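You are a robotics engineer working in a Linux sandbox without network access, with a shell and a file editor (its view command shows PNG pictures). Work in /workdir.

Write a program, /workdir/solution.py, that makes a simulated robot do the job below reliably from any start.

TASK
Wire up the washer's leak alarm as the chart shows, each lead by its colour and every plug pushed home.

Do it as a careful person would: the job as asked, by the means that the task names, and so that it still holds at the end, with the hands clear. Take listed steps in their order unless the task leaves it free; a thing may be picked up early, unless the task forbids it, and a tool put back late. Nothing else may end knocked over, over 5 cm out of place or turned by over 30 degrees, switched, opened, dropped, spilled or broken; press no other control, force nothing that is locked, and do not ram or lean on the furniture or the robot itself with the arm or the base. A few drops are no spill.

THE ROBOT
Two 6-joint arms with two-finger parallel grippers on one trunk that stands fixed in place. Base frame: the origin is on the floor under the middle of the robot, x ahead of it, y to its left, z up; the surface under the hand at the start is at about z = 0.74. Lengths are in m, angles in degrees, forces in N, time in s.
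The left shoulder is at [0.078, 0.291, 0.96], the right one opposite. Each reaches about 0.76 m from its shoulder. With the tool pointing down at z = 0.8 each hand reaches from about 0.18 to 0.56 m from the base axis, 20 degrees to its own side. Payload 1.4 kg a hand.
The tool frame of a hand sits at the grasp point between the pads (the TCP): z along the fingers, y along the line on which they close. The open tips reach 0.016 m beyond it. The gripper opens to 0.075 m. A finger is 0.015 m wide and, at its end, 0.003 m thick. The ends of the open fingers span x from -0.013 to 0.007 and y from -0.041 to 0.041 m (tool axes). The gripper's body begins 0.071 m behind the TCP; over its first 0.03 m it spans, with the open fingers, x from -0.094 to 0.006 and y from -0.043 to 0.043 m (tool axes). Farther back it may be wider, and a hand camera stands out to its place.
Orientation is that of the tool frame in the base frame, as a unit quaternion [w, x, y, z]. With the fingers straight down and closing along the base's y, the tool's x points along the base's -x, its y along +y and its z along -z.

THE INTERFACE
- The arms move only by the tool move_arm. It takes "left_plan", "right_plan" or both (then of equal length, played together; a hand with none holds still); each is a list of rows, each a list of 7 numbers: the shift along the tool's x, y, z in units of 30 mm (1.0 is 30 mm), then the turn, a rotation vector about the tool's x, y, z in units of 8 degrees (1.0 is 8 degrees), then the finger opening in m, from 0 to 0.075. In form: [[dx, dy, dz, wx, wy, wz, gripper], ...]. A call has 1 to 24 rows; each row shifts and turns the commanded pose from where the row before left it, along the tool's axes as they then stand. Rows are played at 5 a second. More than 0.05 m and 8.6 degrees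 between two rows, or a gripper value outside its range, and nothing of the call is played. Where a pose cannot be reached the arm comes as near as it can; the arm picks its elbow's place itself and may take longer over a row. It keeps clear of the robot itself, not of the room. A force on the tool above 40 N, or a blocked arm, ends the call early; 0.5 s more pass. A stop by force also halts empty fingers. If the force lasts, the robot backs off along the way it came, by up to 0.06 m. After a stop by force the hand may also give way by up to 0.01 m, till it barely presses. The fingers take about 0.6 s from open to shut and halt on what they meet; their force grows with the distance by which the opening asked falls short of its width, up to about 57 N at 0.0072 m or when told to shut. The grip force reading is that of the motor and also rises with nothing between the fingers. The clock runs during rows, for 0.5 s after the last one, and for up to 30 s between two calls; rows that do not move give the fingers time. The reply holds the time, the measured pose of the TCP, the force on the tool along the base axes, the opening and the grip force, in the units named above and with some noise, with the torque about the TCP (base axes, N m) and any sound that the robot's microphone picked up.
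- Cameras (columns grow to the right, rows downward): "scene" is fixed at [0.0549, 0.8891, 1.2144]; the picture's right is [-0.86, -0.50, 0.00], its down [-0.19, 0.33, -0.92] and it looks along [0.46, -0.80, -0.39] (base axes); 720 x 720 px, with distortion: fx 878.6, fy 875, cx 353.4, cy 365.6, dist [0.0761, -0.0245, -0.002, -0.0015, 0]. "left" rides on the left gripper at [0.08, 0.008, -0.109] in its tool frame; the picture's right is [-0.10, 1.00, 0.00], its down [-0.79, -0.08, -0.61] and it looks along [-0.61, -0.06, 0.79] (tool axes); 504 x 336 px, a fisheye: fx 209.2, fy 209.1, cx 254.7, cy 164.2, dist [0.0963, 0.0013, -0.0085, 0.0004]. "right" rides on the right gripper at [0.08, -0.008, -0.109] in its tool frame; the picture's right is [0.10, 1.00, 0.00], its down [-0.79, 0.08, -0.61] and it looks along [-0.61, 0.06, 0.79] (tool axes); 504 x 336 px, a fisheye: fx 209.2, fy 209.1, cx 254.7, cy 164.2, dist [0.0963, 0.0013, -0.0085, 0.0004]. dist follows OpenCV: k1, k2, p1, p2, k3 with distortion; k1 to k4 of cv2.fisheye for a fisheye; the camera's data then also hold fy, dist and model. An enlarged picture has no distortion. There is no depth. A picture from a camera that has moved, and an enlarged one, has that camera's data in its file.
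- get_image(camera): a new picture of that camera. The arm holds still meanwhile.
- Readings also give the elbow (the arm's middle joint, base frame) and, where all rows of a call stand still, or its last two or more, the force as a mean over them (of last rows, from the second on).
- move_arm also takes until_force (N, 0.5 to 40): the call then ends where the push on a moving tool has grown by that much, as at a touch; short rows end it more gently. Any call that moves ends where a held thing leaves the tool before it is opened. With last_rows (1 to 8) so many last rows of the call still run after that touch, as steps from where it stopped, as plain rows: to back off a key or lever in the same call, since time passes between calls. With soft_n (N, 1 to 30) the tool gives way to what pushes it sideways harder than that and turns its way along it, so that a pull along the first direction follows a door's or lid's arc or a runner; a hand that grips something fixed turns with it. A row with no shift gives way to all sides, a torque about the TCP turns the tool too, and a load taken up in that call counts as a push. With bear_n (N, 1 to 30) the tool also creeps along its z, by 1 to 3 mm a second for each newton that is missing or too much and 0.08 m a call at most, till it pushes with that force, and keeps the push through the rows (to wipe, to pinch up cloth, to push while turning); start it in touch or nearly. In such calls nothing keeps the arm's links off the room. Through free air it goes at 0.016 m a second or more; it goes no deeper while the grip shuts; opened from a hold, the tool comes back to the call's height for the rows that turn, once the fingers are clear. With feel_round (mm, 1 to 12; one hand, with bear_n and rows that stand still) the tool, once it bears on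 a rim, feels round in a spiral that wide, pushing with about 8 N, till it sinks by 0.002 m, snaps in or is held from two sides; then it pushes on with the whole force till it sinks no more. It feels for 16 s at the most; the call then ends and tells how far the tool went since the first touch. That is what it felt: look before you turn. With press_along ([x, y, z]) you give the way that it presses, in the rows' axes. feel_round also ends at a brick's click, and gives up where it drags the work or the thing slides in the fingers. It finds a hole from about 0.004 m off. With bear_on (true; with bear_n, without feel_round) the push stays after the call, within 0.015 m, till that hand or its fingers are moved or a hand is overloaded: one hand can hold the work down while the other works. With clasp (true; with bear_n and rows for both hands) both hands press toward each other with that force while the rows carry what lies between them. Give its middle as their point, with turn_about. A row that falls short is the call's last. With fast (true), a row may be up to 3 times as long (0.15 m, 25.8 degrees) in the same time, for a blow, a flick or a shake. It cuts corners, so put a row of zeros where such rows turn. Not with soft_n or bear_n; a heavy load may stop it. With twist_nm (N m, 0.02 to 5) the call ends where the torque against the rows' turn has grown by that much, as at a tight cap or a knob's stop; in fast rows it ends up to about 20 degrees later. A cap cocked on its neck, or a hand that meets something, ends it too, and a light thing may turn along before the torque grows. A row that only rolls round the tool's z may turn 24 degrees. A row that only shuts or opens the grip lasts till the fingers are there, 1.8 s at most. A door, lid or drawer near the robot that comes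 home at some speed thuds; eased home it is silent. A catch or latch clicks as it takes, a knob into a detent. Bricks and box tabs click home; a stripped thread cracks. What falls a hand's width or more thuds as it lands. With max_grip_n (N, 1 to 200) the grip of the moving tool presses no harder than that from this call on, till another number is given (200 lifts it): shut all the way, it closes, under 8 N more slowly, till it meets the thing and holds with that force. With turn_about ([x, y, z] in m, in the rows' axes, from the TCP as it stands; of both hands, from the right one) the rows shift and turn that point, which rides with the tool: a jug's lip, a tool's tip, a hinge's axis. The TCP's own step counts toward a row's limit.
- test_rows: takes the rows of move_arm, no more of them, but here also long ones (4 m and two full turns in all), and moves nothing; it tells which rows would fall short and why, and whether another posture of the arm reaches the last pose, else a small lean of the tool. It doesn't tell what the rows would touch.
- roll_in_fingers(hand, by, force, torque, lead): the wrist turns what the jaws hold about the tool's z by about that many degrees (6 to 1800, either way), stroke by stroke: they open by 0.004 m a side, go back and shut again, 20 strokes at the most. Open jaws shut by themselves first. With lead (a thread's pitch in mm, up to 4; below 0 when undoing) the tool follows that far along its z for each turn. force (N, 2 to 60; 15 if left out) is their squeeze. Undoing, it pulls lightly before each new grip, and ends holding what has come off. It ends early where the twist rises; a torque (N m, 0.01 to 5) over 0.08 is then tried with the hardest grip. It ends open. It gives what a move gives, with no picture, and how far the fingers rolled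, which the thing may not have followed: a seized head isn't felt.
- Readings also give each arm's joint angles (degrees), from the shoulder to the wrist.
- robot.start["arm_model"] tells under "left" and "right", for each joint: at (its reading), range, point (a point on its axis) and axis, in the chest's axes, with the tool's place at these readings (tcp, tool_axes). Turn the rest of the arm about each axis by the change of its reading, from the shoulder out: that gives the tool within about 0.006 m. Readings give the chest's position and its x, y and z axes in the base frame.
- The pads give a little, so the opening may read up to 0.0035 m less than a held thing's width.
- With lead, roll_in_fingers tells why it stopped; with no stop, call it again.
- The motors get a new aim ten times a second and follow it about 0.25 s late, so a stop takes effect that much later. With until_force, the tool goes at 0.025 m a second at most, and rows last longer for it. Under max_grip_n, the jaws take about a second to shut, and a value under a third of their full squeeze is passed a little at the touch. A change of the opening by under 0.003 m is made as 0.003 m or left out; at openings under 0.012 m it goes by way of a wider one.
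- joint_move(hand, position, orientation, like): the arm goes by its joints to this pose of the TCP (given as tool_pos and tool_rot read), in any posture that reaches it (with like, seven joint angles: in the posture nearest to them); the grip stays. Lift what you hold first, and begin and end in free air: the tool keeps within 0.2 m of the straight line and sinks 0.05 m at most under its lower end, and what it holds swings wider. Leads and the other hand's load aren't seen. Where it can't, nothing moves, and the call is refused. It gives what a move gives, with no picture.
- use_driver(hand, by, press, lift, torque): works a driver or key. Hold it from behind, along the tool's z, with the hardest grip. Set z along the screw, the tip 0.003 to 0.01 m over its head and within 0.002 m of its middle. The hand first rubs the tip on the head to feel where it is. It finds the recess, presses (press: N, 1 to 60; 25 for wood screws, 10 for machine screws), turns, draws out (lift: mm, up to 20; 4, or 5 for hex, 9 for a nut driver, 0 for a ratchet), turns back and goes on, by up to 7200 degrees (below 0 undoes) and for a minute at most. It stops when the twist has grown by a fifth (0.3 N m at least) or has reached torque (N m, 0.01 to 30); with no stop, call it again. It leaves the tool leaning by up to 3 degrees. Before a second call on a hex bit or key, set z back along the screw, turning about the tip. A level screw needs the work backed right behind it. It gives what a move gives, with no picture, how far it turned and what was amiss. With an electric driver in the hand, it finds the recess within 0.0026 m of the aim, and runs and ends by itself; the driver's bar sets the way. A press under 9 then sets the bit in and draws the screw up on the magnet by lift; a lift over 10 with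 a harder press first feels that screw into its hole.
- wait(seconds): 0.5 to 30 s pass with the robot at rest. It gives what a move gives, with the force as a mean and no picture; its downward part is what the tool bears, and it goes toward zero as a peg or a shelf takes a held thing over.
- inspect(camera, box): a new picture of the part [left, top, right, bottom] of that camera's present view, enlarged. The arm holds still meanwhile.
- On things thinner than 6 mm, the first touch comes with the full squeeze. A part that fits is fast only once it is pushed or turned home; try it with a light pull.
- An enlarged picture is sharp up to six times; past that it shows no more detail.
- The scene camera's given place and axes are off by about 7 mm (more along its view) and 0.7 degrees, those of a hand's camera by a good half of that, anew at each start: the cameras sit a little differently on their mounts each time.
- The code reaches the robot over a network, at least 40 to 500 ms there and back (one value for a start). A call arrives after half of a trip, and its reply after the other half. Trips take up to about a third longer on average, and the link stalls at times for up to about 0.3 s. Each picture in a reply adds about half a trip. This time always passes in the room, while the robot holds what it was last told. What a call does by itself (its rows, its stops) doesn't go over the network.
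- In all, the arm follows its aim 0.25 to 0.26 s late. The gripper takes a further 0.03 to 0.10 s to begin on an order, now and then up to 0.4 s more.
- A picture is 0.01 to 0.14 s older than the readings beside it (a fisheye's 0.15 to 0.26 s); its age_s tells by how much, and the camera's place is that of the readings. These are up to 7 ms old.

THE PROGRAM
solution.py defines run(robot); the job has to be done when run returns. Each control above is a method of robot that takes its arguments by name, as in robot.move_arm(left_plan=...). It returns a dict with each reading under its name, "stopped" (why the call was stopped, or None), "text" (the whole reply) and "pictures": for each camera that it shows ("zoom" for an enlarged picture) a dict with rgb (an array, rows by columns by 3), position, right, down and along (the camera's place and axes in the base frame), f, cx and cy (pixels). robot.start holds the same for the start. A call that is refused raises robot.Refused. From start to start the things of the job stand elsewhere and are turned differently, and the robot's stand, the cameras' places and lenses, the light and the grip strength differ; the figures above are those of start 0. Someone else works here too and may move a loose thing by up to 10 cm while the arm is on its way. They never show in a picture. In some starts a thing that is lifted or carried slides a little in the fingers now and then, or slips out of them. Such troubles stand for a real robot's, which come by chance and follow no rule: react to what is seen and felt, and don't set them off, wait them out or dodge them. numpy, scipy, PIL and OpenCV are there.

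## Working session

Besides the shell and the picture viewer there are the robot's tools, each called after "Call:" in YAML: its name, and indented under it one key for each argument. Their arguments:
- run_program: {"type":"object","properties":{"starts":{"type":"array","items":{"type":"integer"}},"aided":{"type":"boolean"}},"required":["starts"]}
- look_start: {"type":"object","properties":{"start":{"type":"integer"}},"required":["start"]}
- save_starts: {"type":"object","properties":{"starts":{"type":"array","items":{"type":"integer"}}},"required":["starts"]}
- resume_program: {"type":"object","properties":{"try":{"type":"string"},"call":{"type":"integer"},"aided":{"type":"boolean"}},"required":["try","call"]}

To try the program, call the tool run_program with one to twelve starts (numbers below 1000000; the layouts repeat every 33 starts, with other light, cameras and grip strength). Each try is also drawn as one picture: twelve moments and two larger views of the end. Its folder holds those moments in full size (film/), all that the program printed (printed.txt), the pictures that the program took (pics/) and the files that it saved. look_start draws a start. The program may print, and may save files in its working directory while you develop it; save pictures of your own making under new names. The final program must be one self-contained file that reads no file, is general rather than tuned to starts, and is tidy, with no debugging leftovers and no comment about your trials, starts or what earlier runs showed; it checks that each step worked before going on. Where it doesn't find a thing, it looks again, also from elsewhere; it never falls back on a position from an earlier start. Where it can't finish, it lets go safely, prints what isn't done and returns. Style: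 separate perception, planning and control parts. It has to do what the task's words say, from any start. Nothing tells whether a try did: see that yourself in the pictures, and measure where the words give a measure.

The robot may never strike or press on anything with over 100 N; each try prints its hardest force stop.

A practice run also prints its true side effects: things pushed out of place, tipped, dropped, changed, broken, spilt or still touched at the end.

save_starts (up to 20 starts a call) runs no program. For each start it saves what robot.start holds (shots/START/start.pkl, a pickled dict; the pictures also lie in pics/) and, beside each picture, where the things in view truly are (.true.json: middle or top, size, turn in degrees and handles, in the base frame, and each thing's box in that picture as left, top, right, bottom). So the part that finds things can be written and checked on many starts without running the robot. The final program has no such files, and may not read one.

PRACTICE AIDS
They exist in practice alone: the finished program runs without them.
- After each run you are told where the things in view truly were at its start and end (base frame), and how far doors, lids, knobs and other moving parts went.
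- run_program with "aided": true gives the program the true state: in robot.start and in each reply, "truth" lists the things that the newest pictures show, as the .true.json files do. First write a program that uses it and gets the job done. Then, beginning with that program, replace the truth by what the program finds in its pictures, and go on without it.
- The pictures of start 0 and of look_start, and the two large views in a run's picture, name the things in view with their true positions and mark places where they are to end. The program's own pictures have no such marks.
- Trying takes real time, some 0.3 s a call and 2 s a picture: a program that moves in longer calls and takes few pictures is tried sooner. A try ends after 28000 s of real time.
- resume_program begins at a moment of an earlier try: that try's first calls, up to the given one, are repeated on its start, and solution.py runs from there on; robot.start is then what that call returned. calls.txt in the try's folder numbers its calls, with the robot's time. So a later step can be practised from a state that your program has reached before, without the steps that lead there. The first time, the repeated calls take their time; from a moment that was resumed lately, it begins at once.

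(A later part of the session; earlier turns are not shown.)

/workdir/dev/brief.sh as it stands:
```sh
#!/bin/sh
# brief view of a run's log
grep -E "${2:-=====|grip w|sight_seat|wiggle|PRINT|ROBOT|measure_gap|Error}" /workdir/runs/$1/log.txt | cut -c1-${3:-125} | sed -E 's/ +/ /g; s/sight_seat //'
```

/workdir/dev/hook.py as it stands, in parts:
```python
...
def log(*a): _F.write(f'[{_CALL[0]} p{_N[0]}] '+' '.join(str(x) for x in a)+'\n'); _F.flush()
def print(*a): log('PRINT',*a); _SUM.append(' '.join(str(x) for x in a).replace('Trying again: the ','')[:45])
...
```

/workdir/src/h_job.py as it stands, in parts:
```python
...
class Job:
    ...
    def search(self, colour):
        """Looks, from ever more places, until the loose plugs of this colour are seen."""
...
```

View /workdir/view/a.png

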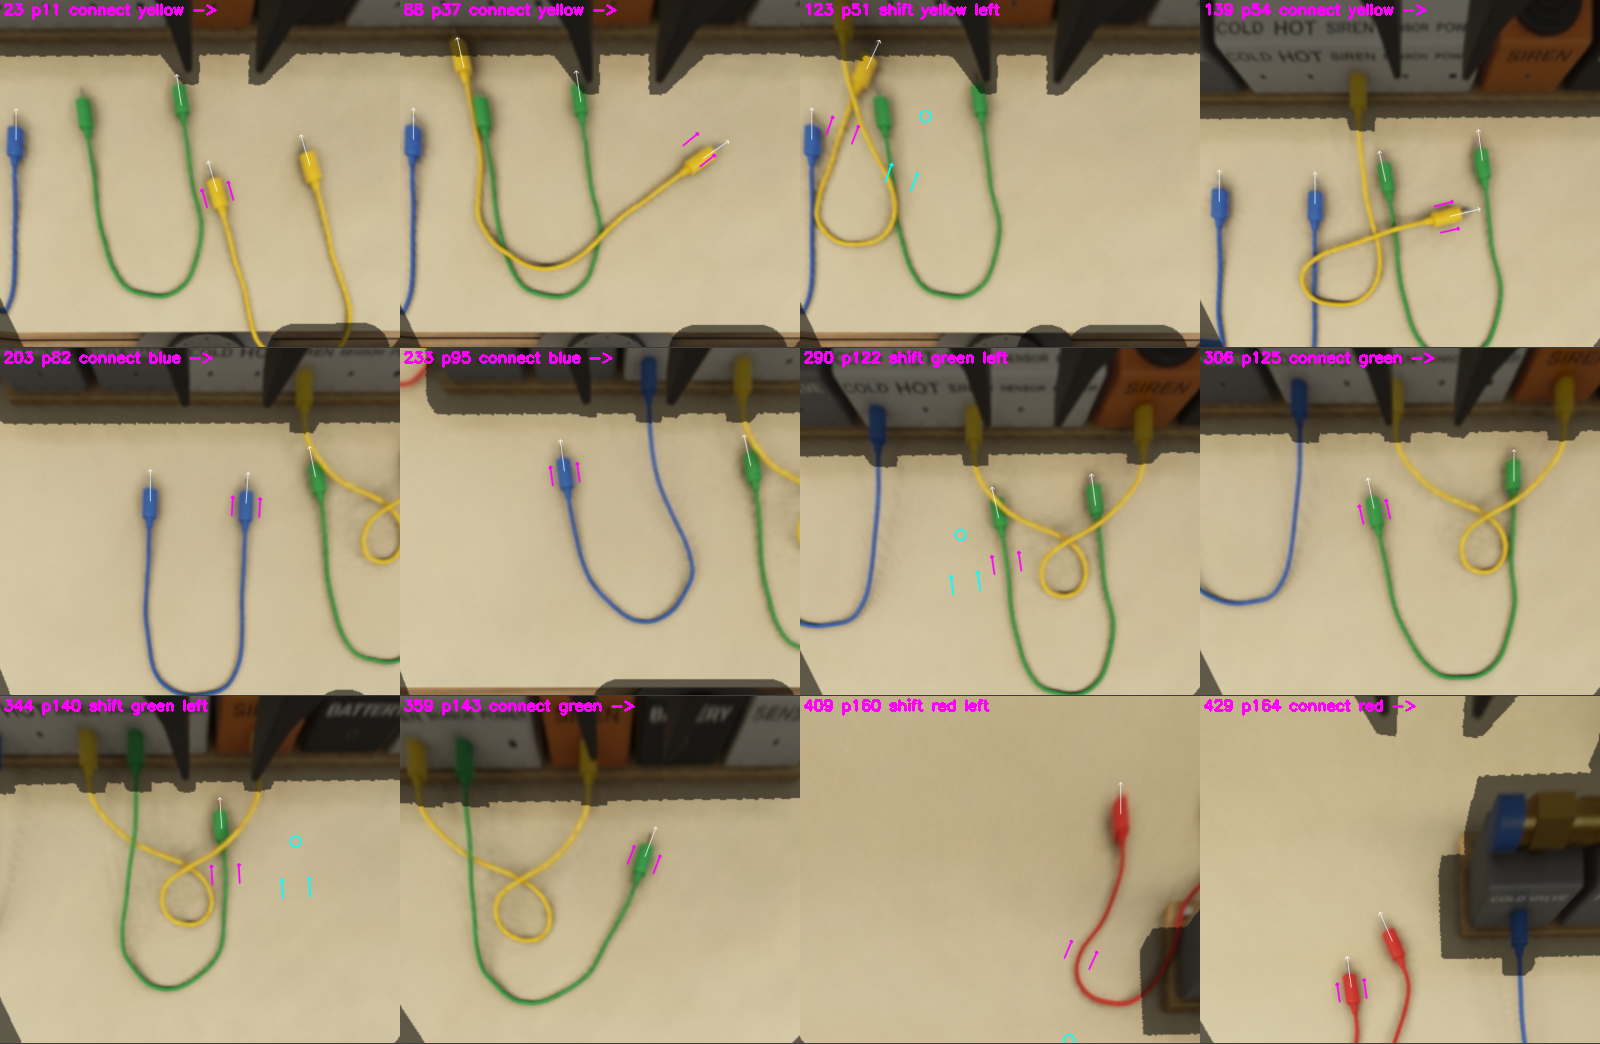

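```bash
cd /workdir; dev/brief.sh 037_start7 '=====|grip w|wiggle|PRINT|ROBOT|measure_gap|Error' 130 | sed -n 1,200p | awk '{print}' | cut -c1-120 | sed -n '1,32p'; cat runs/037_start7/printed.txt | head -20
```

```text
[23 p11] connect ===== yellow -> controller siren left [0.377 0.004] yaw 16 tilt 30 behind 0.000
[29 p13] grip w 12.4 z 18.6 F [-0.2, -0.6, 4.0]
[49 p20] wiggle F 6.0 [] encgap 10.3 w 12.4
[68 p28] wiggle F 6.0 [] encgap 11.5 w 12.4
[71 p30] wiggle F 13 [] encgap 9.6 w 12.4
[78 p33] measure_gap inf
[80 p34] measure_gap inf
[82 p35] measure_gap inf
[88 p37] connect ===== yellow -> controller siren left [ 0.42 -0.077] yaw -52 tilt 30 behind 0.000
[95 p39] grip w 12.5 z 19.7 F [-0.3, 1.2, 3.6]
[106 p44] wiggle F 6.0 [] encgap 4.8 w 12.5
[109 p46] wiggle F 13 [] encgap 1.1 w 12.5
[112 p48] wiggle F 16 ['snap'] encgap -2.3 w 12.5
[117 p49] measure_gap 0.2
[123 p51] shift ===== yellow left [0.44 0.168] yaw -20 tilt 15 behind 0.060 TO [0.395 0.112] yaw -20 plug [0.45 0.09]
[130 p53] grip w 2.6 z 17.6 F [-1.7, 0.7, 5.7]
[139 p54] connect ===== yellow -> siren left [0.417 0.071] yaw -76 tilt 30 behind 0.000
[146 p56] grip w 12.7 z 17.6 F [-2.2, 0.5, 4.7]
[153 p57] grip w 12.8 z 17.6 F [-0.6, 1.8, 9.1]
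[172 p64] wiggle F 6.0 [] encgap 5.3 w 12.8
[175 p66] wiggle F 13 [] encgap 3.1 w 12.8
[178 p68] wiggle F 16 [] encgap 2.8 w 12.8
[181 p70] wiggle F 16 [] encgap 2.8 w 12.8
[184 p72] wiggle F 16 [] encgap 3.2 w 12.8
[187 p74] wiggle F 20 [] encgap 3.1 w 12.8
[190 p76] wiggle F 20 [] encgap 3.1 w 12.8
[193 p78] wiggle F 20 [] encgap -3.2 w 12.8
[196 p80] wiggle F 24 ['snap'] encgap -10.0 w 12.8
[201 p81] measure_gap 0.3
[203 p82] connect ===== blue -> controller cold left [0.432 0.2 ] yaw -4 tilt 30 behind 0.000
[209 p84] grip w 12.4 z 16.7 F [0.3, 0.5, 4.7]
[220 p89] wiggle F 6.0 [] encgap 7.4 w 12.4
pushes 16!, 24!, 16!, 24!, 16!, 13!, 16!, home 7 | shift yellow | shift green | shift green | shift red | shift red | shift red | shift red | shift red | shift red | shift red | shift red | shift red | shift red | shift red | Not done: the black plug at controller power,
```

```bash
cd /workdir; awk -F'[[ ]' '$2>=23 && $2<=86' runs/037_start7/log.txt | grep -vE 'locate_face|settle' | cut -c1-150 | sed -E 's/ +/ /g'
```

```text
[23 p11] survey [0.38 0.02] yel 0.402,-0.084 16 s1.40 c0.00; yel 0.377,0.004 16 s1.38 c0.00; gre 0.459,0.038 8 s1.38 c0.00; blu 0.426,0.195 0 s1.36 
[23 p11] connect ===== yellow -> controller siren left [0.377 0.004] yaw 16 tilt 30 behind 0.000
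[25 p12] measure_plug [0.3806 0.0068 0.7467] [16.1 2.3 0. ] d [-6.5 -2. -0.2]
[27 p13] measure_plug [0.3807 0.0073 0.7466] [16.2 1.7 0. ] d [-4.7 -1.4 -0.3]
[29 p13] grip w 12.4 z 18.6 F [-0.2, -0.6, 4.0]
[30 p13] TRUE [0.386, 0.008, 0.747] yaw 15.0 tilt 90 [0.74, 0.754]
[30 p14] fit_held [-21.8 0.4 26.6] -31.2 from [-20.7 0. 27. ] -30.1 q 1.00 1.00 0.58 dtip [0.7 0.4 0.6]
[30 p14] hold [-23.7 0.4 28.7] -30.1 moved [3.5 0.4 0. ] setback 14.5 [16.2 -0. ]
[35 p14] TRUE [0.498, 0.153, 0.784] yaw 0.0 tilt 90 [0.776, 0.791]
[35 p15] fit_held [-21.8 0.3 26.7] -31.1 from [-21.8 0.4 26.6] -31.2 q 1.00 1.00 0.75 dtip [ 0.1 -0. -0. ]
[35 p15] hold [-23.7 0.3 28.9] -30.1 moved [ 0.1 -0. -0.1] setback 14.6 [ 0.4 -0.5]
[36 p16] sight_seat front [-22.8 -2. 4.8] tip [-2.1 5.1] yp [-0.4 -1.1]
[41 p16] TRUE [0.501, 0.158, 0.777] yaw 0.0 tilt 88 [0.769, 0.785]
[41 p17] fit_held [-21.9 0.3 26.8] -31.4 from [-21.8 0.3 26.7] -31.1 q 1.00 1.00 0.63 dtip [ 0.1 -0.1 -0.1]
[41 p17] hold [-23.9 0.3 28.9] -30.1 moved [ 0.1 -0.1 0. ] setback 14.7 [0.5 0.7]
[42 p18] sight_seat front [-20.5 1.9 -2.1] tip [ 1.9 -2.3] yp [0.1 0.6]
[47 p18] TRUE [0.503, 0.155, 0.78] yaw 0.0 tilt 89 [0.772, 0.788]
[47 p19] fit_held [-22.1 0.4 26.8] -30.9 from [-21.9 0.3 26.8] -31.4 q 1.00 1.00 0.71 dtip [0.1 0.1 0.2]
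[47 p19] hold [-23.9 0.4 29.1] -30.1 moved [ 0.1 0.1 -0.2] setback 14.8 [ 0.4 -0.1]
[48 p20] sight_seat front [-16.5 -0.3 1. ] tip [-0.4 1.1] yp [-0.2 -0.3]
[49 p20] wiggle F 6.0 [] encgap 10.3 w 12.4
[50 p20] TRUE [0.51, 0.153, 0.78] yaw -1.0 tilt 92 [0.771, 0.788]
[50 p21] fit_held [-22.7 0.2 26.2] -28.3 from [-22.1 0.4 26.8] -30.9 q 1.00 1.00 0.59 dtip [ 0.2 -0.1 1.5]
[50 p21] hold [-24.5 0.2 28.5] -27.5 moved [ 0.2 -0.1 0.9] setback 15.4 [ 0.4 -2.5]
[51 p22] sight_seat front [-10.9 -2.7 0.5] tip [-2.8 1.1] yp [-0.3 -2.6]
[57 p22] TRUE [0.503, 0.157, 0.78] yaw 0.0 tilt 89 [0.772, 0.788]
[57 p23] fit_held [-22.7 0.2 26.3] -28.4 from [-22.7 0.2 26.2] -28.3 q 1.00 1.00 0.64 dtip [ 0.1 -0. -0.1]
[57 p23] hold [-24.6 0.2 28.5] -27.5 moved [ 0.1 -0. -0. ] setback 15.4 [0.6 0.6]
[58 p24] sight_seat front [-19.4 1.4 -0.9] tip [ 1.4 -1. ] yp [-0.1 0.4]
[63 p24] TRUE [0.501, 0.157, 0.779] yaw 0.0 tilt 89 [0.77, 0.787]
[63 p25] fit_held [-22.8 0.2 26.4] -28.3 from [-22.7 0.2 26.3] -28.4 q 1.00 1.00 0.63 dtip [ 0.1 0. -0. ]
[63 p25] hold [-24.6 0.2 28.6] -27.5 moved [ 0.1 0. -0. ] setback 15.5 [0.7 0.4]
[64 p26] sight_seat front [-19. 1.4 -1.2] tip [ 1.4 -1.3] yp [0.1 0.6]
[66 p26] TRUE [0.504, 0.156, 0.779] yaw 0.0 tilt 89 [0.772, 0.787]
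[66 p27] fit_held [-22.9 0.2 26.4] -28.1 from [-22.8 0.2 26.4] -28.3 q 1.00 1.00 0.62 dtip [0.1 0. 0.1]
[66 p27] hold [-24.7 0.2 28.7] -27.5 moved [ 0.1 0. -0.1] setback 15.6 [ 0.6 -0.1]
[67 p28] sight_seat front [-16.8 0.6 -0.4] tip [ 0.7 -0.4] yp [ 0.1 -0.2]
[68 p28] wiggle F 6.0 [] encgap 11.5 w 12.4
[69 p28] TRUE [0.509, 0.155, 0.779] yaw 0.0 tilt 91 [0.771, 0.787]
[69 p29] fit_held [-23.4 0.2 25.9] -25.8 from [-22.9 0.2 26.4] -28.1 q 0.93 1.00 0.59 dtip [ 0.2 -0. 1.2]
[69 p29] hold [-25.1 0.2 28.2] -25.2 moved [ 0.2 -0. 0.7] setback 16.1 [ 0.3 -2.1]
[70 p30] sight_seat front [-11.9 -1. -0.4] tip [-1.2 0.2] yp [-0.4 -2.3]
[71 p30] wiggle F 13 [] encgap 9.6 w 12.4
[72 p30] TRUE [0.51, 0.154, 0.782] yaw 0.0 tilt 92 [0.773, 0.79]
[72 p31] fit_held [-24.2 0.2 24.8] -22.0 from [-23.4 0.2 25.9] -25.8 q 1.00 1.00 0.63 dtip [ 0.2 -0. 2.2]
[72 p31] hold [-25.9 0.2 27.2] -21.4 moved [ 0.3 -0. 1.3] setback 16.7 [ 0.2 -3.4]
[73 p32] sight_seat front [-9.9 -1.7 2.2] tip [-1.9 3.1] yp [-0.5 -3.6]
[78 p33] measure_gap inf
[80 p34] measure_gap inf
[82 p35] measure_gap inf
[85 p36] survey [ 0.37 -0.03] gre 0.467,0.138 8 s1.43 c0.05; yel 0.420,-0.077 -52 s1.41 c0.00; gre 0.471,0.043 12 s1.19 c0.01; yel 0.494,0.155 12 s0
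```

```bash
cd /workdir; awk -F'[[ ]' '$2>=429 && $2<=640' runs/037_start7/log.txt | grep -E '=====|wiggle|sight_seat|measure_gap|ROBOT|PRINT' | cut -c1-150 | sed -E 's/ +/ /g'
```

```text
[429 p164] connect ===== red -> hot valve left [0.478 0.532] yaw 8 tilt 30 behind 0.000
[454 p171] sight_seat front [-32.7 -0.4 -1.5] tip [-0.4 -1.7] yp [0. 0.7]
[460 p173] sight_seat front [-17.9 -0.1 -1.2] tip [-0.1 -1.1] yp [ 0. -0.5]
[461 p173] wiggle F 6.0 [] encgap 7.8 w 12.4
[463 p175] sight_seat front [-8. -0.5 0.5] tip [-0.4 0.6] yp [ 0.2 -0.5]
[464 p175] wiggle F 13 [] encgap 7.7 w 12.4
[466 p177] sight_seat front [-7.3 -0.5 0.7] tip [-0.4 1.6] yp [ 0.2 -3.4]
[467 p177] wiggle F 16 [] encgap 6.9 w 12.5
[469 p179] sight_seat front [-6.3 -0.7 0.3] tip [-0.7 2.4] yp [ 0. -8.9]
[470 p179] wiggle F 16 [] encgap 6.3 w 12.5
[472 p181] sight_seat front [-6.2 -0.6 -0.5] tip [-0.6 1.9] yp [-0.1 -9.8]
[473 p181] wiggle F 16 [] encgap 8.6 w 12.5
[475 p183] sight_seat front [-8.4 -0.7 3.4] tip [-0.7 2.4] yp [-0.1 3.8]
[476 p183] ROBOT move_arm stopped in row 13 (left hand): the arm was blocked; the commanded pose is now the measured []
[476 p183] wiggle F 20 [] encgap 26.5 w 12.5
[478 p185] sight_seat front [-26.8 -0.6 -4.7] tip [-0.6 -5.9] yp [0.2 4.8]
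[483 p186] measure_gap inf
[485 p187] measure_gap inf
[487 p188] measure_gap inf
[489 p189] connect ===== red -> hot valve left [0.495 0.308] yaw -8 tilt 36 behind 0.000
[518 p196] sight_seat front [-24. 1.9 5.3] tip [1.9 5.5] yp [ 0.2 -0.9]
[522 p198] sight_seat front [-18.4 0.4 -0.3] tip [ 0.5 -0.2] yp [ 0.1 -0.2]
[523 p198] wiggle F 6.0 [] encgap 9.7 w 12.4
[525 p200] sight_seat front [-9.9 0.2 1.3] tip [0.3 1.7] yp [ 0.1 -1.8]
[526 p200] wiggle F 13 [] encgap 10.0 w 12.4
[528 p202] sight_seat front [-10.1 0.2 2.6] tip [0.3 3.5] yp [ 0.2 -3.7]
[533 p203] measure_gap inf
[535 p204] measure_gap inf
[537 p205] measure_gap inf
[539 p206] connect ===== red -> hot valve left [0.494 0.319] yaw 0 tilt 36 behind 0.000
[553 p211] sight_seat front [-25.5 1.8 4.2] tip [1.8 4.4] yp [ 0. -0.7]
[559 p213] sight_seat front [-18.1 -0.3 -0. ] tip [-0.3 -0.1] yp [0.1 0.4]
[560 p213] wiggle F 6.0 [] encgap 10.7 w 12.2
[562 p215] sight_seat front [-10.6 -0.9 1.3] tip [-0.9 1.4] yp [-0. -0.2]
[563 p215] wiggle F 13 [] encgap 11.9 w 12.4
[565 p217] sight_seat front [-11.9 -0.9 -0.5] tip [-0.9 0.4] yp [ 0.1 -3.7]
[566 p217] wiggle F 16 [] encgap 9.5 w 12.4
[568 p219] sight_seat front [-9.1 -1.5 1.7] tip [-1.5 2.9] yp [ 0.2 -4.8]
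[573 p220] measure_gap inf
[575 p221] measure_gap inf
[577 p222] measure_gap inf
[579 p223] connect ===== red -> hot valve left [0.492 0.317] yaw 0 tilt 30 behind 0.000
[595 p228] sight_seat front [-27.3 -0.9 3.6] tip [-0.9 3.7] yp [-0.1 -0.5]
[601 p230] sight_seat front [-18.8 -1.3 -1.5] tip [-1.3 -1.6] yp [0.2 0.4]
[607 p232] sight_seat front [-18.8 -1.5 -0. ] tip [-1.6 0. ] yp [-0.2 -0.2]
[613 p234] sight_seat front [-18.6 -0.1 -0.9] tip [-0.1 -0.9] yp [-0. 0.1]
[614 p234] wiggle F 6.0 [] encgap 11.5 w 12.4
[616 p236] sight_seat front [-11.6 0.4 -3.6] tip [ 0.5 -3.8] yp [0.2 0.8]
[623 p238] sight_seat front [-17. 0. 0.3] tip [0. 0.4] yp [-0.1 -0.4]
[624 p238] wiggle F 6.0 [] encgap 10.0 w 12.5
[626 p240] sight_seat front [-9.9 -1.5 0.7] tip [-1.6 0.7] yp [-0.1 0.1]
[627 p240] wiggle F 13 [] encgap 10.4 w 12.5
[629 p242] sight_seat front [-10.3 -1.3 0.1] tip [-1.3 0. ] yp [-0. 0.4]
[630 p242] wiggle F 16 [] encgap 9.4 w 12.5
[632 p244] sight_seat front [-9.3 -1.4 1.3] tip [-1.3 1.2] yp [0.2 0.3]
[633 p244] wiggle F 16 ['snap'] encgap -4.1 w 12.5
[638 p245] measure_gap 0.5
[640 p246] shift ===== red left [0.459 0.368] yaw 55 tilt 30 behind 0.060 TO [0.371 0.399] yaw -5 plug [0.43 0.42]
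```

```bash
cd /workdir; cat > dev/t22.py <<'EOF'
import re,glob,sys,numpy as np
for d in sorted(sum([glob.glob('runs/'+a) for a in sys.argv[1:]],[])):
    out=[];T=None;w=None;cur=None
    L=open(d+'/log.txt').read().split('\n')
    xs=[float(m[1]) for l in L if (m:=re.search(r'read_chart \[([\d.]+)',l))]
    Ts=[float(m[1]) for l in L if (m:=re.search(r'TRUE \[([\d.]+), [-\d.]+, 0\.7[78]',l))]
    home=.524 if np.median(Ts)>.485 else .474
    for l in L:
        if '=====' in l:
            if cur and len(cur)>2: print(' '.join(cur))
            m=re.match(r'\[(\d+).*===== (\w+)',l); cur=[d[-7:].replace('start',''),f'{m[1]} {m[2][:3]}']; col=m[2]; w=None; pre=None
        if cur is None: continue
        if m:=re.search(r'TRUE \[([\d.]+), ([-\d.]+), ([\d.]+)',l): T=[float(v) for v in m.groups()]
        if m:=re.search(r'hold .*moved \[\s*(\S+).*setback (\S+)',l):
            if len(cur)==2: cur.append(f'mv{m[1]} sb{m[2]}')
        if m:=re.search(r'wiggle F (\S+) (\[.*?\])',l):
            w=m[1]
            if 'snap' in m[2]: cur.append(f'{float(w):.0f}!')
        if m:=re.search(r'sight_seat front \[\s*(\S+)\s+(\S+)\s+(\S+?)\s*\]',l):
            g=(home-(.002 if col=='black' else 0)-T[0])*1000
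            if w: cur.append(f'{float(w):.0f}:{-float(m[1]):.0f}/{g:.0f}')
            w=None
    if cur and len(cur)>2: print(' '.join(cur))
EOF
python dev/t22.py '036*' '037*'
```

```text
_0 26 yel mv-1.4 sb11.7 6:6/5 13!
_0 55 yel mv1.5 sb14.1 6:12/15 13:11/15 16:10/14 16!
_0 96 gre mv-4.5 sb6.6 6:9/6 13:6/4 16!
_0 150 gre mv-3.5 sb8.9 6:5/6 13:2/4 16!
_0 188 blu mv15.8 sb32.4
_0 223 blu mv11.1 sb28.7
_0 250 blu mv5.1 sb22.1
_0 283 blu mv4.2 sb22.8
_0 316 red mv7. sb22.5
_0 349 red mv4.9 sb20.8 6:14/9 6:10/5 13!
_0 426 red mv1.9 sb17.3 6:7/9 13:3/5 16:2/4 16:2/4 16:2/4 20!
_0 475 blu mv3. sb18.3 6:12/14 6:6/12 13:-5/6 16:-7/5 16:-7/5 16:-5/8 20:-8/5 20:-3/9 20:-4/9 24:6/2 -4:-2/10
_0 598 bla mv-12.7 sb1.8
_0 618 bla mv-5.1 sb7.9 6:6/5 13!
_0 662 bla mv-7.3 sb5.4 6:6/6 13:5/5 16!
_0 723 blu mv4. sb20.0
_1 24 blu mv-3.5 sb7.5 6:4/7 13:1/4 16:-1/2 16!
_1 69 blu mv-3.4 sb8.2 6:5/5 13!
_1 100 gre mv-4. sb7.4 6:7/5 13!
_1 147 gre mv-5.4 sb5.0 6:6/6 13:4/5 16:3/4 16:2/3 16:1/2 20!
_1 212 yel mv-0.3 sb13.8 6:6/5 13!
_1 240 yel mv8.6 sb16.9 6:7/12 13:1/5 16:-0/4 16:-0/4 16:0/4 20:-0/4 20:-1/4 20:-1/3 24!
_1 310 red mv-4.6 sb8.5 6:5/6 13!
_1 351 red mv-0.6 sb9.8 6:6/6 13:4/4 16!
_1 408 bla mv-2.3 sb11.5 6:7/7 13:6/5 16:5/4 16:5/4 16:4/3 20!
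_1 560 bla mv-5.7 sb7.2 6:7/7 13:6/5 16:5/4 16:4/3 16!
_2 24 gre mv-4.9 sb7.7 6:8/6 13:6/5 16:5/4 16:4/3 16:3/2 20!
_2 92 gre mv-7.4 sb5.6 6:20/14 6:11/5 13!
_2 168 yel mv-3.9 sb5.7 6:7/5 13!
_2 260 yel mv0.4 sb15.0 6:5/5 13!
_2 299 blu mv-1.1 sb10.6 6:7/9 13:2/5 16!
_2 333 blu mv-1.3 sb10.1 6:6/6 13!
_2 368 red mv-1.2 sb12.6 6:4/6 13!
_2 398 red mv-1.3 sb10.7 6:11/11 13:6/7 16!
_2 435 bla mv-2.9 sb7.0 6:6/6 13!
_2 475 bla mv-5.4 sb6.1 6:6/6 6:6/6 13!
_5 24 yel mv-1.7 sb9.9 6:8/6 13:6/5 16:6/4 16:5/4 16:4/3 20!
_5 66 yel mv-0. sb10.2 6:5/6 13!
_5 120 gre mv-1.5 sb10.6 6:6/6 13:4/5 16:2/2 16!
_5 173 gre mv-5.4 sb5.9 6:8/6 13:7/5 16:6/3 16:5/3 16!
_5 224 blu mv-2.2 sb7.4 6:11/15 13:9/14 16:10/14 16:1/5 16:-1/3 20!
_5 294 blu mv-5.3 sb2.2
_5 321 blu mv1. sb18.6 6:6/6 13:4/4 16!
_5 384 bla mv-8.5 sb5.1
_5 417 bla mv-1.7 sb14.2 6:7/7 13:6/5 16:5/4 16:4/4 16:4/3 20!
_5 496 bla mv-3.4 sb6.2 6:10/10 6:10/11 6:10/11 6:10/11 6:9/10 6:11/12 6:9/10
_0 26 yel mv-0.1 sb9.4 6:7/5 13!
_0 56 yel mv3.1 sb13.2 6:5/8 13!
_0 102 bla mv-2.9 sb6.9 6:6/5 13!
_0 148 bla mv-4.3 sb5.4 6:6/6 13:5/5 16!
_0 201 blu mv2.8 sb11.3 6:10/16 13:9/15 16:8/14 16:7/14 16:8/14 20:1/7 20:-3/4 20:-2/4 24:-4/2 -4:-5/3
_0 258 blu 13!
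_3 27 red mv-1.1 sb9.8 6:4/6 13!
_3 86 red mv-1. sb8.2 6:6/5 13!
_3 117 yel mv-0.5 sb9.2 6:16/14 6:7/5 13!
_3 168 yel mv3.1 sb11.0 6:6/6 13!
_3 204 blu mv-1.1 sb8.1 6:3/6 13!
_3 282 blu mv3.8 sb12.8 6:9/15 13:9/15 16:8/14 16:-4/2 16!
_3 337 gre mv-6.2 sb5.4 6:9/6 13:6/4 16!
_3 470 gre mv-1.9 sb7.3 6:7/6 13!
_3 567 bla mv-6. sb5.7 6:6/4 13!
_3 616 bla mv-4.9 sb5.3 6:8/6 13:4/3 16!
_4 24 blu mv-2.5 sb6.9 6:4/5 13!
_4 89 blu mv-0.1 sb9.0 6:3/8 13:-0/4 16:-2/3 16:-3/2 16!
_4 131 yel mv1.3 sb10.0 6:6/6 13:4/5 16:4/4 16:2/2 16!
_4 202 yel mv0. sb11.0 6:19/13 6:12/11 6:9/7 6:9/7 13:7/5 16:-2/-1 16:-2/-2 16:-4/-2 20:-4/-3 20:-5/-3 20:-6/-3 24:-6/-4 -4:7/11
_4 375 yel mv1.4 sb13.2 6:9/9 13:4/5 16:4/5 16:4/4 16:5/5 20:4/4 20:3/3 20:4/4 24:3/2 -4:3/2
_4 428 yel mv-0.6 sb6.3 13:3/2 16!
_4 456 gre mv-3.3 sb3.8 6:7/5 13!
_4 620 bla mv0.7 sb7.1 6:5/7 13:3/5 16:3/4 16:1/3 16!
_4 678 bla mv-1.8 sb5.3 6:4/6 13:2/4 16!
_5 24 yel mv-2.1 sb8.0 6:7/6 13:6/5 16:5/4 16:4/4 16!
_5 68 yel mv-0.1 sb9.7 6:6/6 13!
_5 101 blu mv-2.8 sb6.5 6:10/15 13:10/16 16:9/14 16:-1/4 16!
_5 193 blu mv-0.4 sb8.8 6:4/6 13:2/4 16!
_5 224 gre mv0.1 sb8.0 6:6/6 13:4/5 16:2/3 16:1/2 16!
_5 279 gre mv-4. sb3.9 6:8/6 13:6/5 16:3/2 16!
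_5 343 red mv-1.6 sb7.8 6:7/10 13:3/6 16:1/4 16:0/4 16:-0/3 20:-1/2 20!
_5 429 red mv4.1 sb14.5
_5 474 red mv1.9 sb9.4 6:3/5 13!
_5 509 bla mv-2.3 sb7.3 6:7/7 6:8/7 13:6/5 16:5/5 16:5/5 16:5/4 20:5/4 20:5/4 20:5/4 24:3/2 -4:3/3
_5 576 bla mv-0.2 sb11.3 13:1/2 16:1/2 16!
_5 662 bla mv-2.6 sb5.7 6:4/7 13:2/5 16:1/4 16:-0/3 16:-1/2 20!
_6 24 yel mv2.2 sb10.9 6:5/5 13!
_6 54 yel mv1.4 sb11.5 6:6/6 13:4/5 16!
_6 89 blu mv-1.5 sb8.4 6:5/8 13:-1/3 16!
_6 121 blu mv-3.1 sb8.2 6:5/5 13!
_6 151 gre mv-3.3 sb6.6 6:7/5 13!
_6 251 gre mv-2. sb8.3 6:5/7 13:4/6 16:2/4 16!
_6 306 red mv-4.1 sb5.1 6:8/8 13:4/5 16:2/3 16:1/2 16!
_6 354 red mv-3.3 sb7.3 6:5/6 13!
_6 396 bla mv-3.1 sb6.7 6:12/11 6:6/6 13!
_6 463 bla mv-7.5 sb4.2 6:6/6 13!
_7 23 yel mv3.5 sb14.5 6:11/14 6:12/15 13:10/14
_7 88 yel mv1.9 sb11.3 6:4/7 13:2/4 16!
_7 139 yel mv7.2 sb16.9 6:6/17 13:4/14 16:3/14 16:3/14 16:3/14 20:3/14 20:3/14 20:-4/5 24!
_7 203 blu mv0.9 sb11.1 6:8/11 13:0/4 16!
_7 233 blu mv-0.1 sb8.1 6:8/14 13:10/16 16:8/14 16:-2/4 16:-2/4 20:-4/3 20:-3/3 20:-4/2 24!
_7 306 gre mv-1.6 sb9.5 6:5/6 13:3/4 16!
_7 359 gre mv-6.6 sb2.9 6:9/6 13!
_7 429 red mv2.7 sb7.8 6:8/14 13:7/14 16:6/14 16:6/14 16:8/14 20:27/19
_7 489 red mv-1.1 sb5.8 6:10/14 13:10/14
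_7 539 red mv4.4 sb9.5 6:11/15 13:12/17 16:9/14
_7 579 red mv1.2 sb10.5 6:12/16 6:10/14 13:10/15 16:9/14 16!
_7 779 red mv12.4 sb19.0 6:7/22 13:0/16 16:-1/14 16:0/16 16:-1/14 20:-0/15 20:0/15 20:-1/14 24:-0/14 -4:6/21
_8 24 yel mv4.1 sb12.5 6:7/9 13:2/5 16:2/4 16:-0/2 16!
_8 64 yel mv3.2 sb12.0 6:13/14 6:7/8 13:4/5 16:3/4 16:3/4 16!
_8 127 bla mv-4.2 sb6.9 6:6/5 13!
_8 307 bla mv-2.2 sb7.9 6:3/5 13!
_8 341 blu mv-0.4 sb10.4 6:4/6 13:0/3 16!
_9 24 red mv0.5 sb10.8 6:6/9 13:2/5 16:1/4 16:1/4 16:0/3 20!
_9 112 red mv1.2 sb11.7 6:3/5 13!
_9 140 yel mv1.3 sb11.2 6:4/6 13!
_9 169 yel mv1.5 sb9.5 6:6/6 13:4/4 16!
_9 219 blu mv-1.2 sb7.5 6:4/8 13:-0/4 16!
_9 258 blu mv-0.2 sb11.0 6:6/7 13!
_9 287 gre mv-2.8 sb7.6 6:5/6 13:1/3 16!
```

```bash
cd /workdir; for s in 0 3 4 5 6 9; do echo == $s; dev/brief.sh 037_start$s 'did not get|ROBOT|Trying' 150 | uniq -f2 -c | head -12; done; echo; dev/brief.sh 037_start8 'did not get|ROBOT|Trying' 150;  dev/brief.sh 037_start4 '=====|measure_gap' 150 | head -40
```

```text
== 0
      1 [244 p91] ROBOT move_arm stopped in row 13 (left hand): the arm was blocked; the commanded pose is now the measured []
      1 [308 p110] ROBOT move_arm ["left hand out of reach, approached as far as the arm can: row 3 (row 3: the arm would meet the robot's body; short by 0
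      1 [309 p110] PRINT Trying again: the left arm did not get where it was sent
      1 [522 p150] ROBOT move_arm ["left hand out of reach, approached as far as the arm can: row 3 (row 3: the arm would meet the robot's body; short by 0
      2 [561 p158] PRINT Trying again: the blue lead is not where it was seen
== 3
      1 [332 p112] ROBOT move_arm ["left hand out of reach, approached as far as the arm can: row 4 (row 4: the arm would meet the robot's body; short by 0
      2 [539 p166] PRINT Trying again: the black lead is not where it was seen
== 4
      1 [67 p25] PRINT Trying again: the fingers did not get a clean hold
      1 [415 p158] ROBOT move_arm stopped in row 8 (right hand): the force on the tool passed its limit at 40 N (the reading []
      1 [418 p160] ROBOT move_arm stopped in row 10 (right hand): the arm was blocked (hand on something outside); the comma []
     10 [507 p191] PRINT Trying again: the green lead cannot be taken
      1 [614 p233] PRINT Trying again: the fingers did not get a clean hold
== 5
      1 [405 p150] PRINT Trying again: the left arm did not get where it was sent
      1 [406 p150] ROBOT move_arm ["left hand out of reach, approached as far as the arm can: row 3 (row 3: the arm would meet the robot's body; short by 0
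      1 [454 p160] PRINT Trying again: the red plug does not sit well in the fingers
      1 [615 p223] PRINT Trying again: the left arm did not get where it was sent
      1 [624 p225] PRINT Trying again: the black lead cannot be taken
      1 [639 p228] PRINT Trying again: the left arm did not get where it was sent
      1 [656 p231] PRINT Trying again: the right arm did not get where it was sent
== 6
== 9
      1 [472 p145] ROBOT move_arm stopped in row 9 (right hand): the force on the tool passed its limit at 48 N (the reading []
      1 [472 p145] PRINT Trying again: stopped in row 9 (right hand): the force on the tool passed its limit at 48 N (the readings are from after the stop)
      1 [478 p145] PRINT Trying again: the right arm did not get where it was sent
      1 [562 p160] ROBOT move_arm ["left hand out of reach, approached as far as the arm can: row 3 (row 3: the arm would meet the robot's body; short by 0

[415 p131] ROBOT move_arm stopped in row 1 (left hand): the force on the tool passed its limit at 40 N (the readings []
[476 p143] ROBOT move_arm ["left hand out of reach, approached as far as the arm can: row 4 (row 4: the arm would meet the robot's body; short by 0
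[491 p146] PRINT Trying again: the left arm did not get where it was sent
[24 p11] connect ===== blue -> controller cold left [0.466 0.07 ] yaw -4 tilt 30 behind 0.000
[57 p22] measure_gap -0.4
[59 p23] shift ===== blue left [0.473 0.163] yaw -24 tilt 30 behind 0.000 TO [0.451 0.245] yaw 6 plug [0.45 0.25]
[72 p26] shift ===== blue left [0.449 0.184] yaw -26 tilt 30 behind 0.040 TO [0.411 0.243] yaw 4 plug [0.45 0.25]
[89 p29] connect ===== blue -> cold valve left [0.453 0.247] yaw 4 tilt 30 behind 0.000
[129 p47] measure_gap 0.6
[131 p48] connect ===== yellow -> controller siren left [0.394 0.064] yaw -24 tilt 30 behind 0.000
[165 p64] measure_gap -0.2
[167 p65] shift ===== yellow left [0.326 0.025] yaw -62 tilt 15 behind 0.060 TO [0.331 0.023] yaw -2 plug [0.39 0.02]
[183 p68] shift ===== yellow left [0.361 0.01 ] yaw -28 tilt 15 behind 0.040 TO [0.411 0.002] yaw 2 plug [0.45 0.01]
[202 p71] connect ===== yellow -> siren right [ 0.458 -0.001] yaw 0 tilt 30 behind 0.000
[334 p128] measure_gap inf
[336 p129] measure_gap inf
[338 p130] measure_gap inf
[340 p131] shift ===== yellow left [ 0.469 -0.015] yaw 4 tilt 15 behind 0.050 TO [ 0.408 -0.04 ] yaw -56 plug [ 0.45 -0.05]
[357 p134] shift ===== yellow left [ 0.415 -0.047] yaw -18 tilt 15 behind 0.040 TO [ 0.413 -0.087] yaw -48 plug [ 0.45 -0.09]
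[375 p137] connect ===== yellow -> siren right [ 0.45 -0.085] yaw 8 tilt 30 behind 0.000
[428 p165] measure_gap 2.5
[428 p165] push_again ===== yellow siren
[430 p166] measure_gap 2.5
[451 p173] measure_gap 0.2
[456 p175] connect ===== green -> controller sensor left [0.449 0.144] yaw -40 tilt 30 behind 0.000
[498 p187] measure_gap -0.6
[606 p231] shift ===== red left [0.605 0.552] yaw 25 tilt 36 behind 0.190 TO [0.355 0.465] yaw 0 plug [0.55 0.47]
[620 p234] connect ===== black -> battery right [ 0.492 -0.273] yaw 8 tilt 30 behind 0.000
[676 p255] measure_gap -0.3
[678 p256] connect ===== black -> controller power right [ 0.495 -0.351] yaw -40 tilt 30 behind 0.000
[722 p270] measure_gap -0.2
```

```bash
cd /workdir; f(){ awk -F'[[ ]' -v a=$2 -v b=$3 '$2>=a && $2<=b' runs/037_start$1/log.txt | grep -vE 'locate_face|fit_held' | cut -c1-${4:-170} | sed -E 's/ +/ /g'; }; f 5 395 407; echo; f 5 606 660 200; echo; f 9 455 480; echo; f 8 402 416; echo; f 4 405 420
```

```text
[397 p149] settle [-1.4 -1. -2.5] [ 0.1 0.3 -0.1]
[401 p150] grip w 2.6 z 18.7 F [-1.1, -0.8, 8.4]
[405 p150] PRINT Trying again: the left arm did not get where it was sent
[406 p150] ROBOT move_arm ["left hand out of reach, approached as far as the arm can: row 3 (row 3: the arm would meet the robot's body; short by 0.005 m and 0.0 degre

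[609 p222] settle [-1.2 0.2 -1.3] [ 0.2 0.1 -0. ]
[612 p223] grip w 2.9 z 23.4 F [0.6, -0.1, 0.0]
[615 p223] PRINT Trying again: the left arm did not get where it was sent
[622 p224] survey [ 0.38 -0.22] bla 0.419,-0.199 -84 s1.15 c0.32
[624 p225] survey [ 0.36 -0.32] bla 0.420,-0.199 -88 s1.36 c0.39
[624 p225] PRINT Trying again: the black lead cannot be taken
[626 p226] survey [ 0.39 -0.2 ] bla 0.418,-0.193 -88 s1.24 c0.35
[626 p226] shift ===== black left [ 0.409 -0.094] yaw -78 tilt 15 behind 0.100 TO [ 0.261 -0.087] yaw -34 plug [ 0.34 -0.14]
[632 p227] settle [ 2.1 -2.4 2.6] [-0.2 -0.4 0. ]
[635 p228] grip w 2.3 z 22.8 F [1.4, -0.5, 5.1]
[639 p228] PRINT Trying again: the left arm did not get where it was sent
[646 p229] survey [ 0.39 -0.19] bla 0.437,-0.123 -44 s1.28 c0.32
[646 p229] shift ===== black right [ 0.384 -0.078] yaw -36 tilt 15 behind 0.070 TO [ 0.279 -0.19 ] yaw 23 plug [ 0.34 -0.16]
[649 p230] settle [0.9 1. 0.9] [ 0.4 -0. -0.1]
[652 p231] grip w 2.9 z 21.1 F [-0.4, -1.3, 4.1]
[656 p231] PRINT Trying again: the right arm did not get where it was sent

[463 p143] survey [ 0.43 -0.03] gre 0.420,0.005 -92 s1.38 c0.40; bla 0.479,-0.245 16 s1.22 c0.11; gre 0.411,0.084 8 s0.84 c0.20
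[463 p143] shift ===== green right [0.347 0.123] yaw 59 tilt 15 behind 0.180 TO [ 0.269 -0.195] yaw 53 plug [ 0.38 -0.05]
[466 p144] settle [-0.3 -1.1 0.8] [-0.2 0.1 -0.1]
[469 p145] grip w 2.4 z 20.7 F [0.5, 0.8, 5.5]
[472 p145] ROBOT move_arm stopped in row 9 (right hand): the force on the tool passed its limit at 48 N (the reading []
[472 p145] PRINT Trying again: stopped in row 9 (right hand): the force on the tool passed its limit at 48 N (the readings are from after the stop)
[478 p145] PRINT Trying again: the right arm did not get where it was sent

[402 p129] survey [0.41 0.25] gre 0.469,0.073 0 s1.43 c0.26; gre 0.478,0.165 0 s1.39 c0.19; blu 0.448,0.320 40 s1.34 c0.15
[402 p129] shift ===== blue left [0.448 0.32 ] yaw 40 tilt 30 behind 0.000 TO [0.439 0.378] yaw 10 plug [0.44 0.38]
[404 p130] measure_plug [0.4534 0.3304 0.7449] [41.1 5. 0. ] d [-4.1 -2.5 -2. ]
[405 p130] settle [ 0.7 0.4 -0.3] [-0. -0.3 0.2]
[406 p131] measure_plug [0.4529 0.3295 0.7451] [41. 5.4 0. ] d [-3.5 -2.6 -1.8]
[409 p131] grip w 12.5 z 17.0 F [-2.2, 0.5, 4.0]
[415 p131] ROBOT move_arm stopped in row 1 (left hand): the force on the tool passed its limit at 40 N (the readings []

[405 p152] sight_seat front [-3.7 0.6 -0.9] tip [ 0.6 -0.4] yp [-0.1 -1.9]
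[406 p152] wiggle F 16 [] encgap 5.2 w 12.4
[407 p152] TRUE [0.519, -0.038, 0.779] yaw 4.0 tilt 88 [0.768, 0.79]
[407 p153] hold [-23.9 0. 19.8] -14.0 moved [ 0.1 -0. 0.2] setback 13.4 [1.2 3.2]
[408 p154] sight_seat front [-5.1 -0.5 -0.1] tip [-0.4 -0.9] yp [0.5 3. ]
[409 p154] wiggle F 20 [] encgap 3.9 w 12.4
[410 p154] TRUE [0.52, -0.037, 0.778] yaw 1.0 tilt 90 [0.768, 0.788]
[410 p155] hold [-23.9 0. 19.7] -14.0 moved [0. 0. 0.1] setback 13.4 [0.7 0.7]
[411 p156] sight_seat front [-3.8 0.2 -0.5] tip [ 0.2 -0.6] yp [0. 0.6]
[412 p156] wiggle F 20 [] encgap 3.2 w 12.4
[413 p156] TRUE [0.521, -0.037, 0.777] yaw -2.0 tilt 92 [0.766, 0.788]
[413 p157] hold [-23.9 -0. 19.6] -14.0 moved [-0.1 -0.1 0.1] setback 13.3 [ 0.6 -2.4]
[414 p158] sight_seat front [-3.3 0.3 -0.4] tip [0.3 0.2] yp [-0. -2.5]
[415 p158] ROBOT move_arm stopped in row 8 (right hand): the force on the tool passed its limit at 40 N (the reading []
[415 p158] wiggle F 20 [] encgap 4.0 w 12.4
[416 p158] TRUE [0.52, -0.038, 0.779] yaw 4.0 tilt 88 [0.768, 0.79]
[416 p159] hold [-24. 0. 19.5] -14.0 moved [0.1 0.1 0.2] setback 13.4 [1.4 2.9]
[417 p160] sight_seat front [-4.2 -0.4 0.8] tip [-0.2 0.2] yp [0.9 2.8]
[418 p160] ROBOT move_arm stopped in row 10 (right hand): the arm was blocked (hand on something outside); the comma []
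[418 p160] wiggle F 24 [] encgap 2.5 w 12.4
[419 p160] TRUE [0.522, -0.037, 0.778] yaw 1.0 tilt 90 [0.768, 0.788]
[419 p161] hold [-24.1 -0. 19.3] -14.0 moved [ 0. -0.1 0.2] setback 13.4 [ 0.9 -0.2]
[420 p162] sight_seat front [-2.7 -0.2 1.1] tip [-0.1 1.2] yp [ 0.3 -0.3]
```

```bash
cd /workdir; cat src/e_kin.py; sed -n '404,408p;613,616p;637,640p' runs/037_start5/calls.txt | cut -c1-200
```

```text
# ======================================================================================
# Planning: kinematics
# ======================================================================================

JOINTS = [0, 1, 3, 4, 5, 6]
STIFFNESS = np.array([80.0, 80.0, 80.0, 10.0, 10.0, 10.0])  # N m per radian


class Chain:
    """The six joints of an arm as the motors report them (base frame, radians)."""

    def __init__(self, start, side):
        model = start["arm_model"][side]
        chest = Pose(np.transpose(start["chest axes"]), start["chest position"])
        self.at = np.radians(np.array(model["at"])[JOINTS])
        self.limits = np.radians(np.array(model["range"])[JOINTS])
        self.points = chest(np.array(model["point"])[JOINTS])
        self.axes = unit(np.array(model["axis"])[JOINTS] @ chest.R.T)
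        self.tool = Pose(Rotation.from_matrix(chest.R @ np.transpose(model["tool_axes"])).as_matrix(),
                         chest(model["tcp"]))
        self.shoulder = self.points[0]

    def links(self, q):
        pose, axes, points = Pose(), [], []
        for axis, point, angle in zip(self.axes, self.points, q - self.at):
            axes.append(pose.R @ axis)
            points.append(pose(point))
            turn = rot(axis * angle)
            pose = pose @ Pose(turn, point - turn @ point)
        return pose @ self.tool, np.array(axes), np.array(points)

    def pose(self, q):
        return self.links(q)[0]

    def slopes(self, q, point=None):
        """The tool's pose, and its turn and a point's shift for each joint."""
        pose, axes, points = self.links(q)
        return pose, np.r_[axes.T, np.cross(axes, (pose.p if point is None else point) - points).T]

    def guess(self, pose):
        """Joint angles of the right posture for a pose."""
        away = pose.p - self.shoulder
        azimuth, yaw = np.arctan2(away[1], away[0]), np.arctan2(-pose.R[0, 1], pose.R[1, 1])
        return np.array([-azimuth, 0.6, 1.7, 0.5, np.pi / 2, np.clip(wrap(yaw - azimuth), -2.0, 2.0)])

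    def solve(self, pose, near=None, margin=0.05):
        """Joint angles for a pose, at least margin from their limits; None where there are none."""
        q = self.guess(pose) if near is None else near
        for _ in range(40):
            now, slopes = self.slopes(q)
            miss = pose.minus(now)
            if np.abs(miss).max() < 1e-5:
                return q if self.allows(q, margin) else None
            step = np.linalg.solve(slopes.T @ slopes + 1e-7 * np.eye(6), slopes.T @ miss)
            q = np.clip(q + step * min(1.0, 0.4 / np.abs(step).max()), *(self.limits + [-0.02, 0.02]).T)
        return None

    def allows(self, q, margin):
        return bool(((q > self.limits[:, 0] + margin) & (q < self.limits[:, 1] - margin)).all())


class Hand:
    """Where an arm's fingers and camera truly are for given joint readings."""

    DOUBT = np.r_[np.radians([1.5] * 6), np.radians([1.5] * 3), [3 * MM] * 3]

    def __init__(self, start, side):
        self.side, self.chain = side, Chain(start, side)
        self.mount = self.chain.tool.inv @ Picture(start["pictures"][side]).read
        self.fingers = self.mount.inv @ Pose(p=FINGER_SHIFT * MM)  # in the camera
        self.errors = np.zeros(12)  # of the joint readings, and of the gripper on the wrist

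    def offset(self, errors):
        return Pose(p=FINGER_SHIFT * MM).nudged(errors[6:])

    def pose(self, q, errors=None):
        errors = self.errors if errors is None else errors
        return self.chain.pose(q + errors[:6]) @ self.offset(errors)

    def camera(self, q, errors=None):
        return self.pose(q, errors) @ self.fingers.inv

    def solve(self, pose, near=None, margin=0.05):
        """Joint readings at which the fingers have this pose, or None."""
        q = self.chain.solve(pose @ self.offset(self.errors).inv, None if near is None else near + self.errors[:6], 0)
        return q - self.errors[:6] if q is not None and self.chain.allows(q - self.errors[:6], margin) else None

    def strain(self, q, point, force):
        """How far the soft joints have to be commanded beyond q to press with a force at a point."""
        return self.chain.slopes(q + self.errors[:6], point)[1][3:].T @ force / STIFFNESS

    def line(self, q_from, q_to, step):
        """Joint readings along a straight line of the fingers, in steps of at most this length."""
        a, b = self.pose(q_from), self.pose(q_to)
        count = int(np.ceil(max(np.linalg.norm(b.p - a.p) / step, np.abs(q_to - q_from).max() / (3.5 * step), 1)))
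        path = []
        for share in np.arange(1, count) / count:
            q = q_from + share * (q_to - q_from)
            straight = self.solve(Pose(self.pose(q).R, a.p + share * (b.p - a.p)), q, 0.02)
            path.append(q if straight is None else straight)
        return path + [q_to]


class Calibration:
    """Estimates the board's place and both hands' errors together, from sightings of the board's front."""

    SLOP = np.r_[np.radians([0.5] * 3), [1.5 * MM] * 3]

    def __init__(self, hands, place):
        self.hands = hands
        self.state = np.r_[place[:2], TABLE_Z + SOCKET_HEIGHT * MM, 0.0, np.zeros(12 * len(hands))]
        self.spread = np.diag(np.r_[0.05, 0.05, 0.3 * MM, 0.3, np.tile(Hand.DOUBT, len(hands))] ** 2)

    @property
    def board(self):
        return self.board_of(self.state)

    @staticmethod
    def board_of(state):
        return Pose(rot(UP * state[3]), state[:3])

    def expected(self, hand, q, state):
        errors = state[4:].reshape(-1, 12)[self.hands.index(hand)]
        return hand.camera(q, errors).inv @ self.board_of(state)

    def update(self, hand, q, fit):
        """Takes in a sighting and returns the board's best pose in that camera; None if it is implausible."""
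        noise = np.linalg.inv(fit.information + np.diag([1.0] * 3 + [10.0] * 3)) * 4
        state = self.state
        for _ in range(2):
            expected = self.expected(hand, q, state)
            slopes = np.column_stack([self.expected(hand, q, state + step).minus(expected) / 1e-5
                                      for step in np.eye(len(state)) * 1e-5])
            lever = np.eye(6)
            lever[3:, :3] = np.cross(np.eye(3), expected.p - hand.fingers.p).T
            total = slopes @ self.spread @ slopes.T + lever @ np.diag(self.SLOP**2) @ lever.T + noise
            surprise = fit.board.minus(expected) + slopes @ (state - self.state)
            weighed = np.linalg.solve(total, surprise)
            state = self.state + self.spread @ slopes.T @ weighed
        if surprise @ weighed > 150:
            return None
        self.state = state
        self.spread = self.spread - self.spread @ slopes.T @ np.linalg.solve(total, slopes @ self.spread)
        for each, errors in zip(self.hands, state[4:].reshape(-1, 12)):
            each.errors = errors
        return fit.board.nudged(-noise @ weighed)


404 571.7 s move_arm
405 572.5 s joint_move
406 573.7 s move_arm
407 574.9 s move_arm
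408 576.4 s move_arm
613 854.0 s move_arm
614 858.0 s move_arm
615 858.9 s joint_move
616 860.9 s move_arm
637 894.0 s move_arm
638 896.8 s move_arm
639 897.6 s joint_move
640 899.2 s move_arm
```

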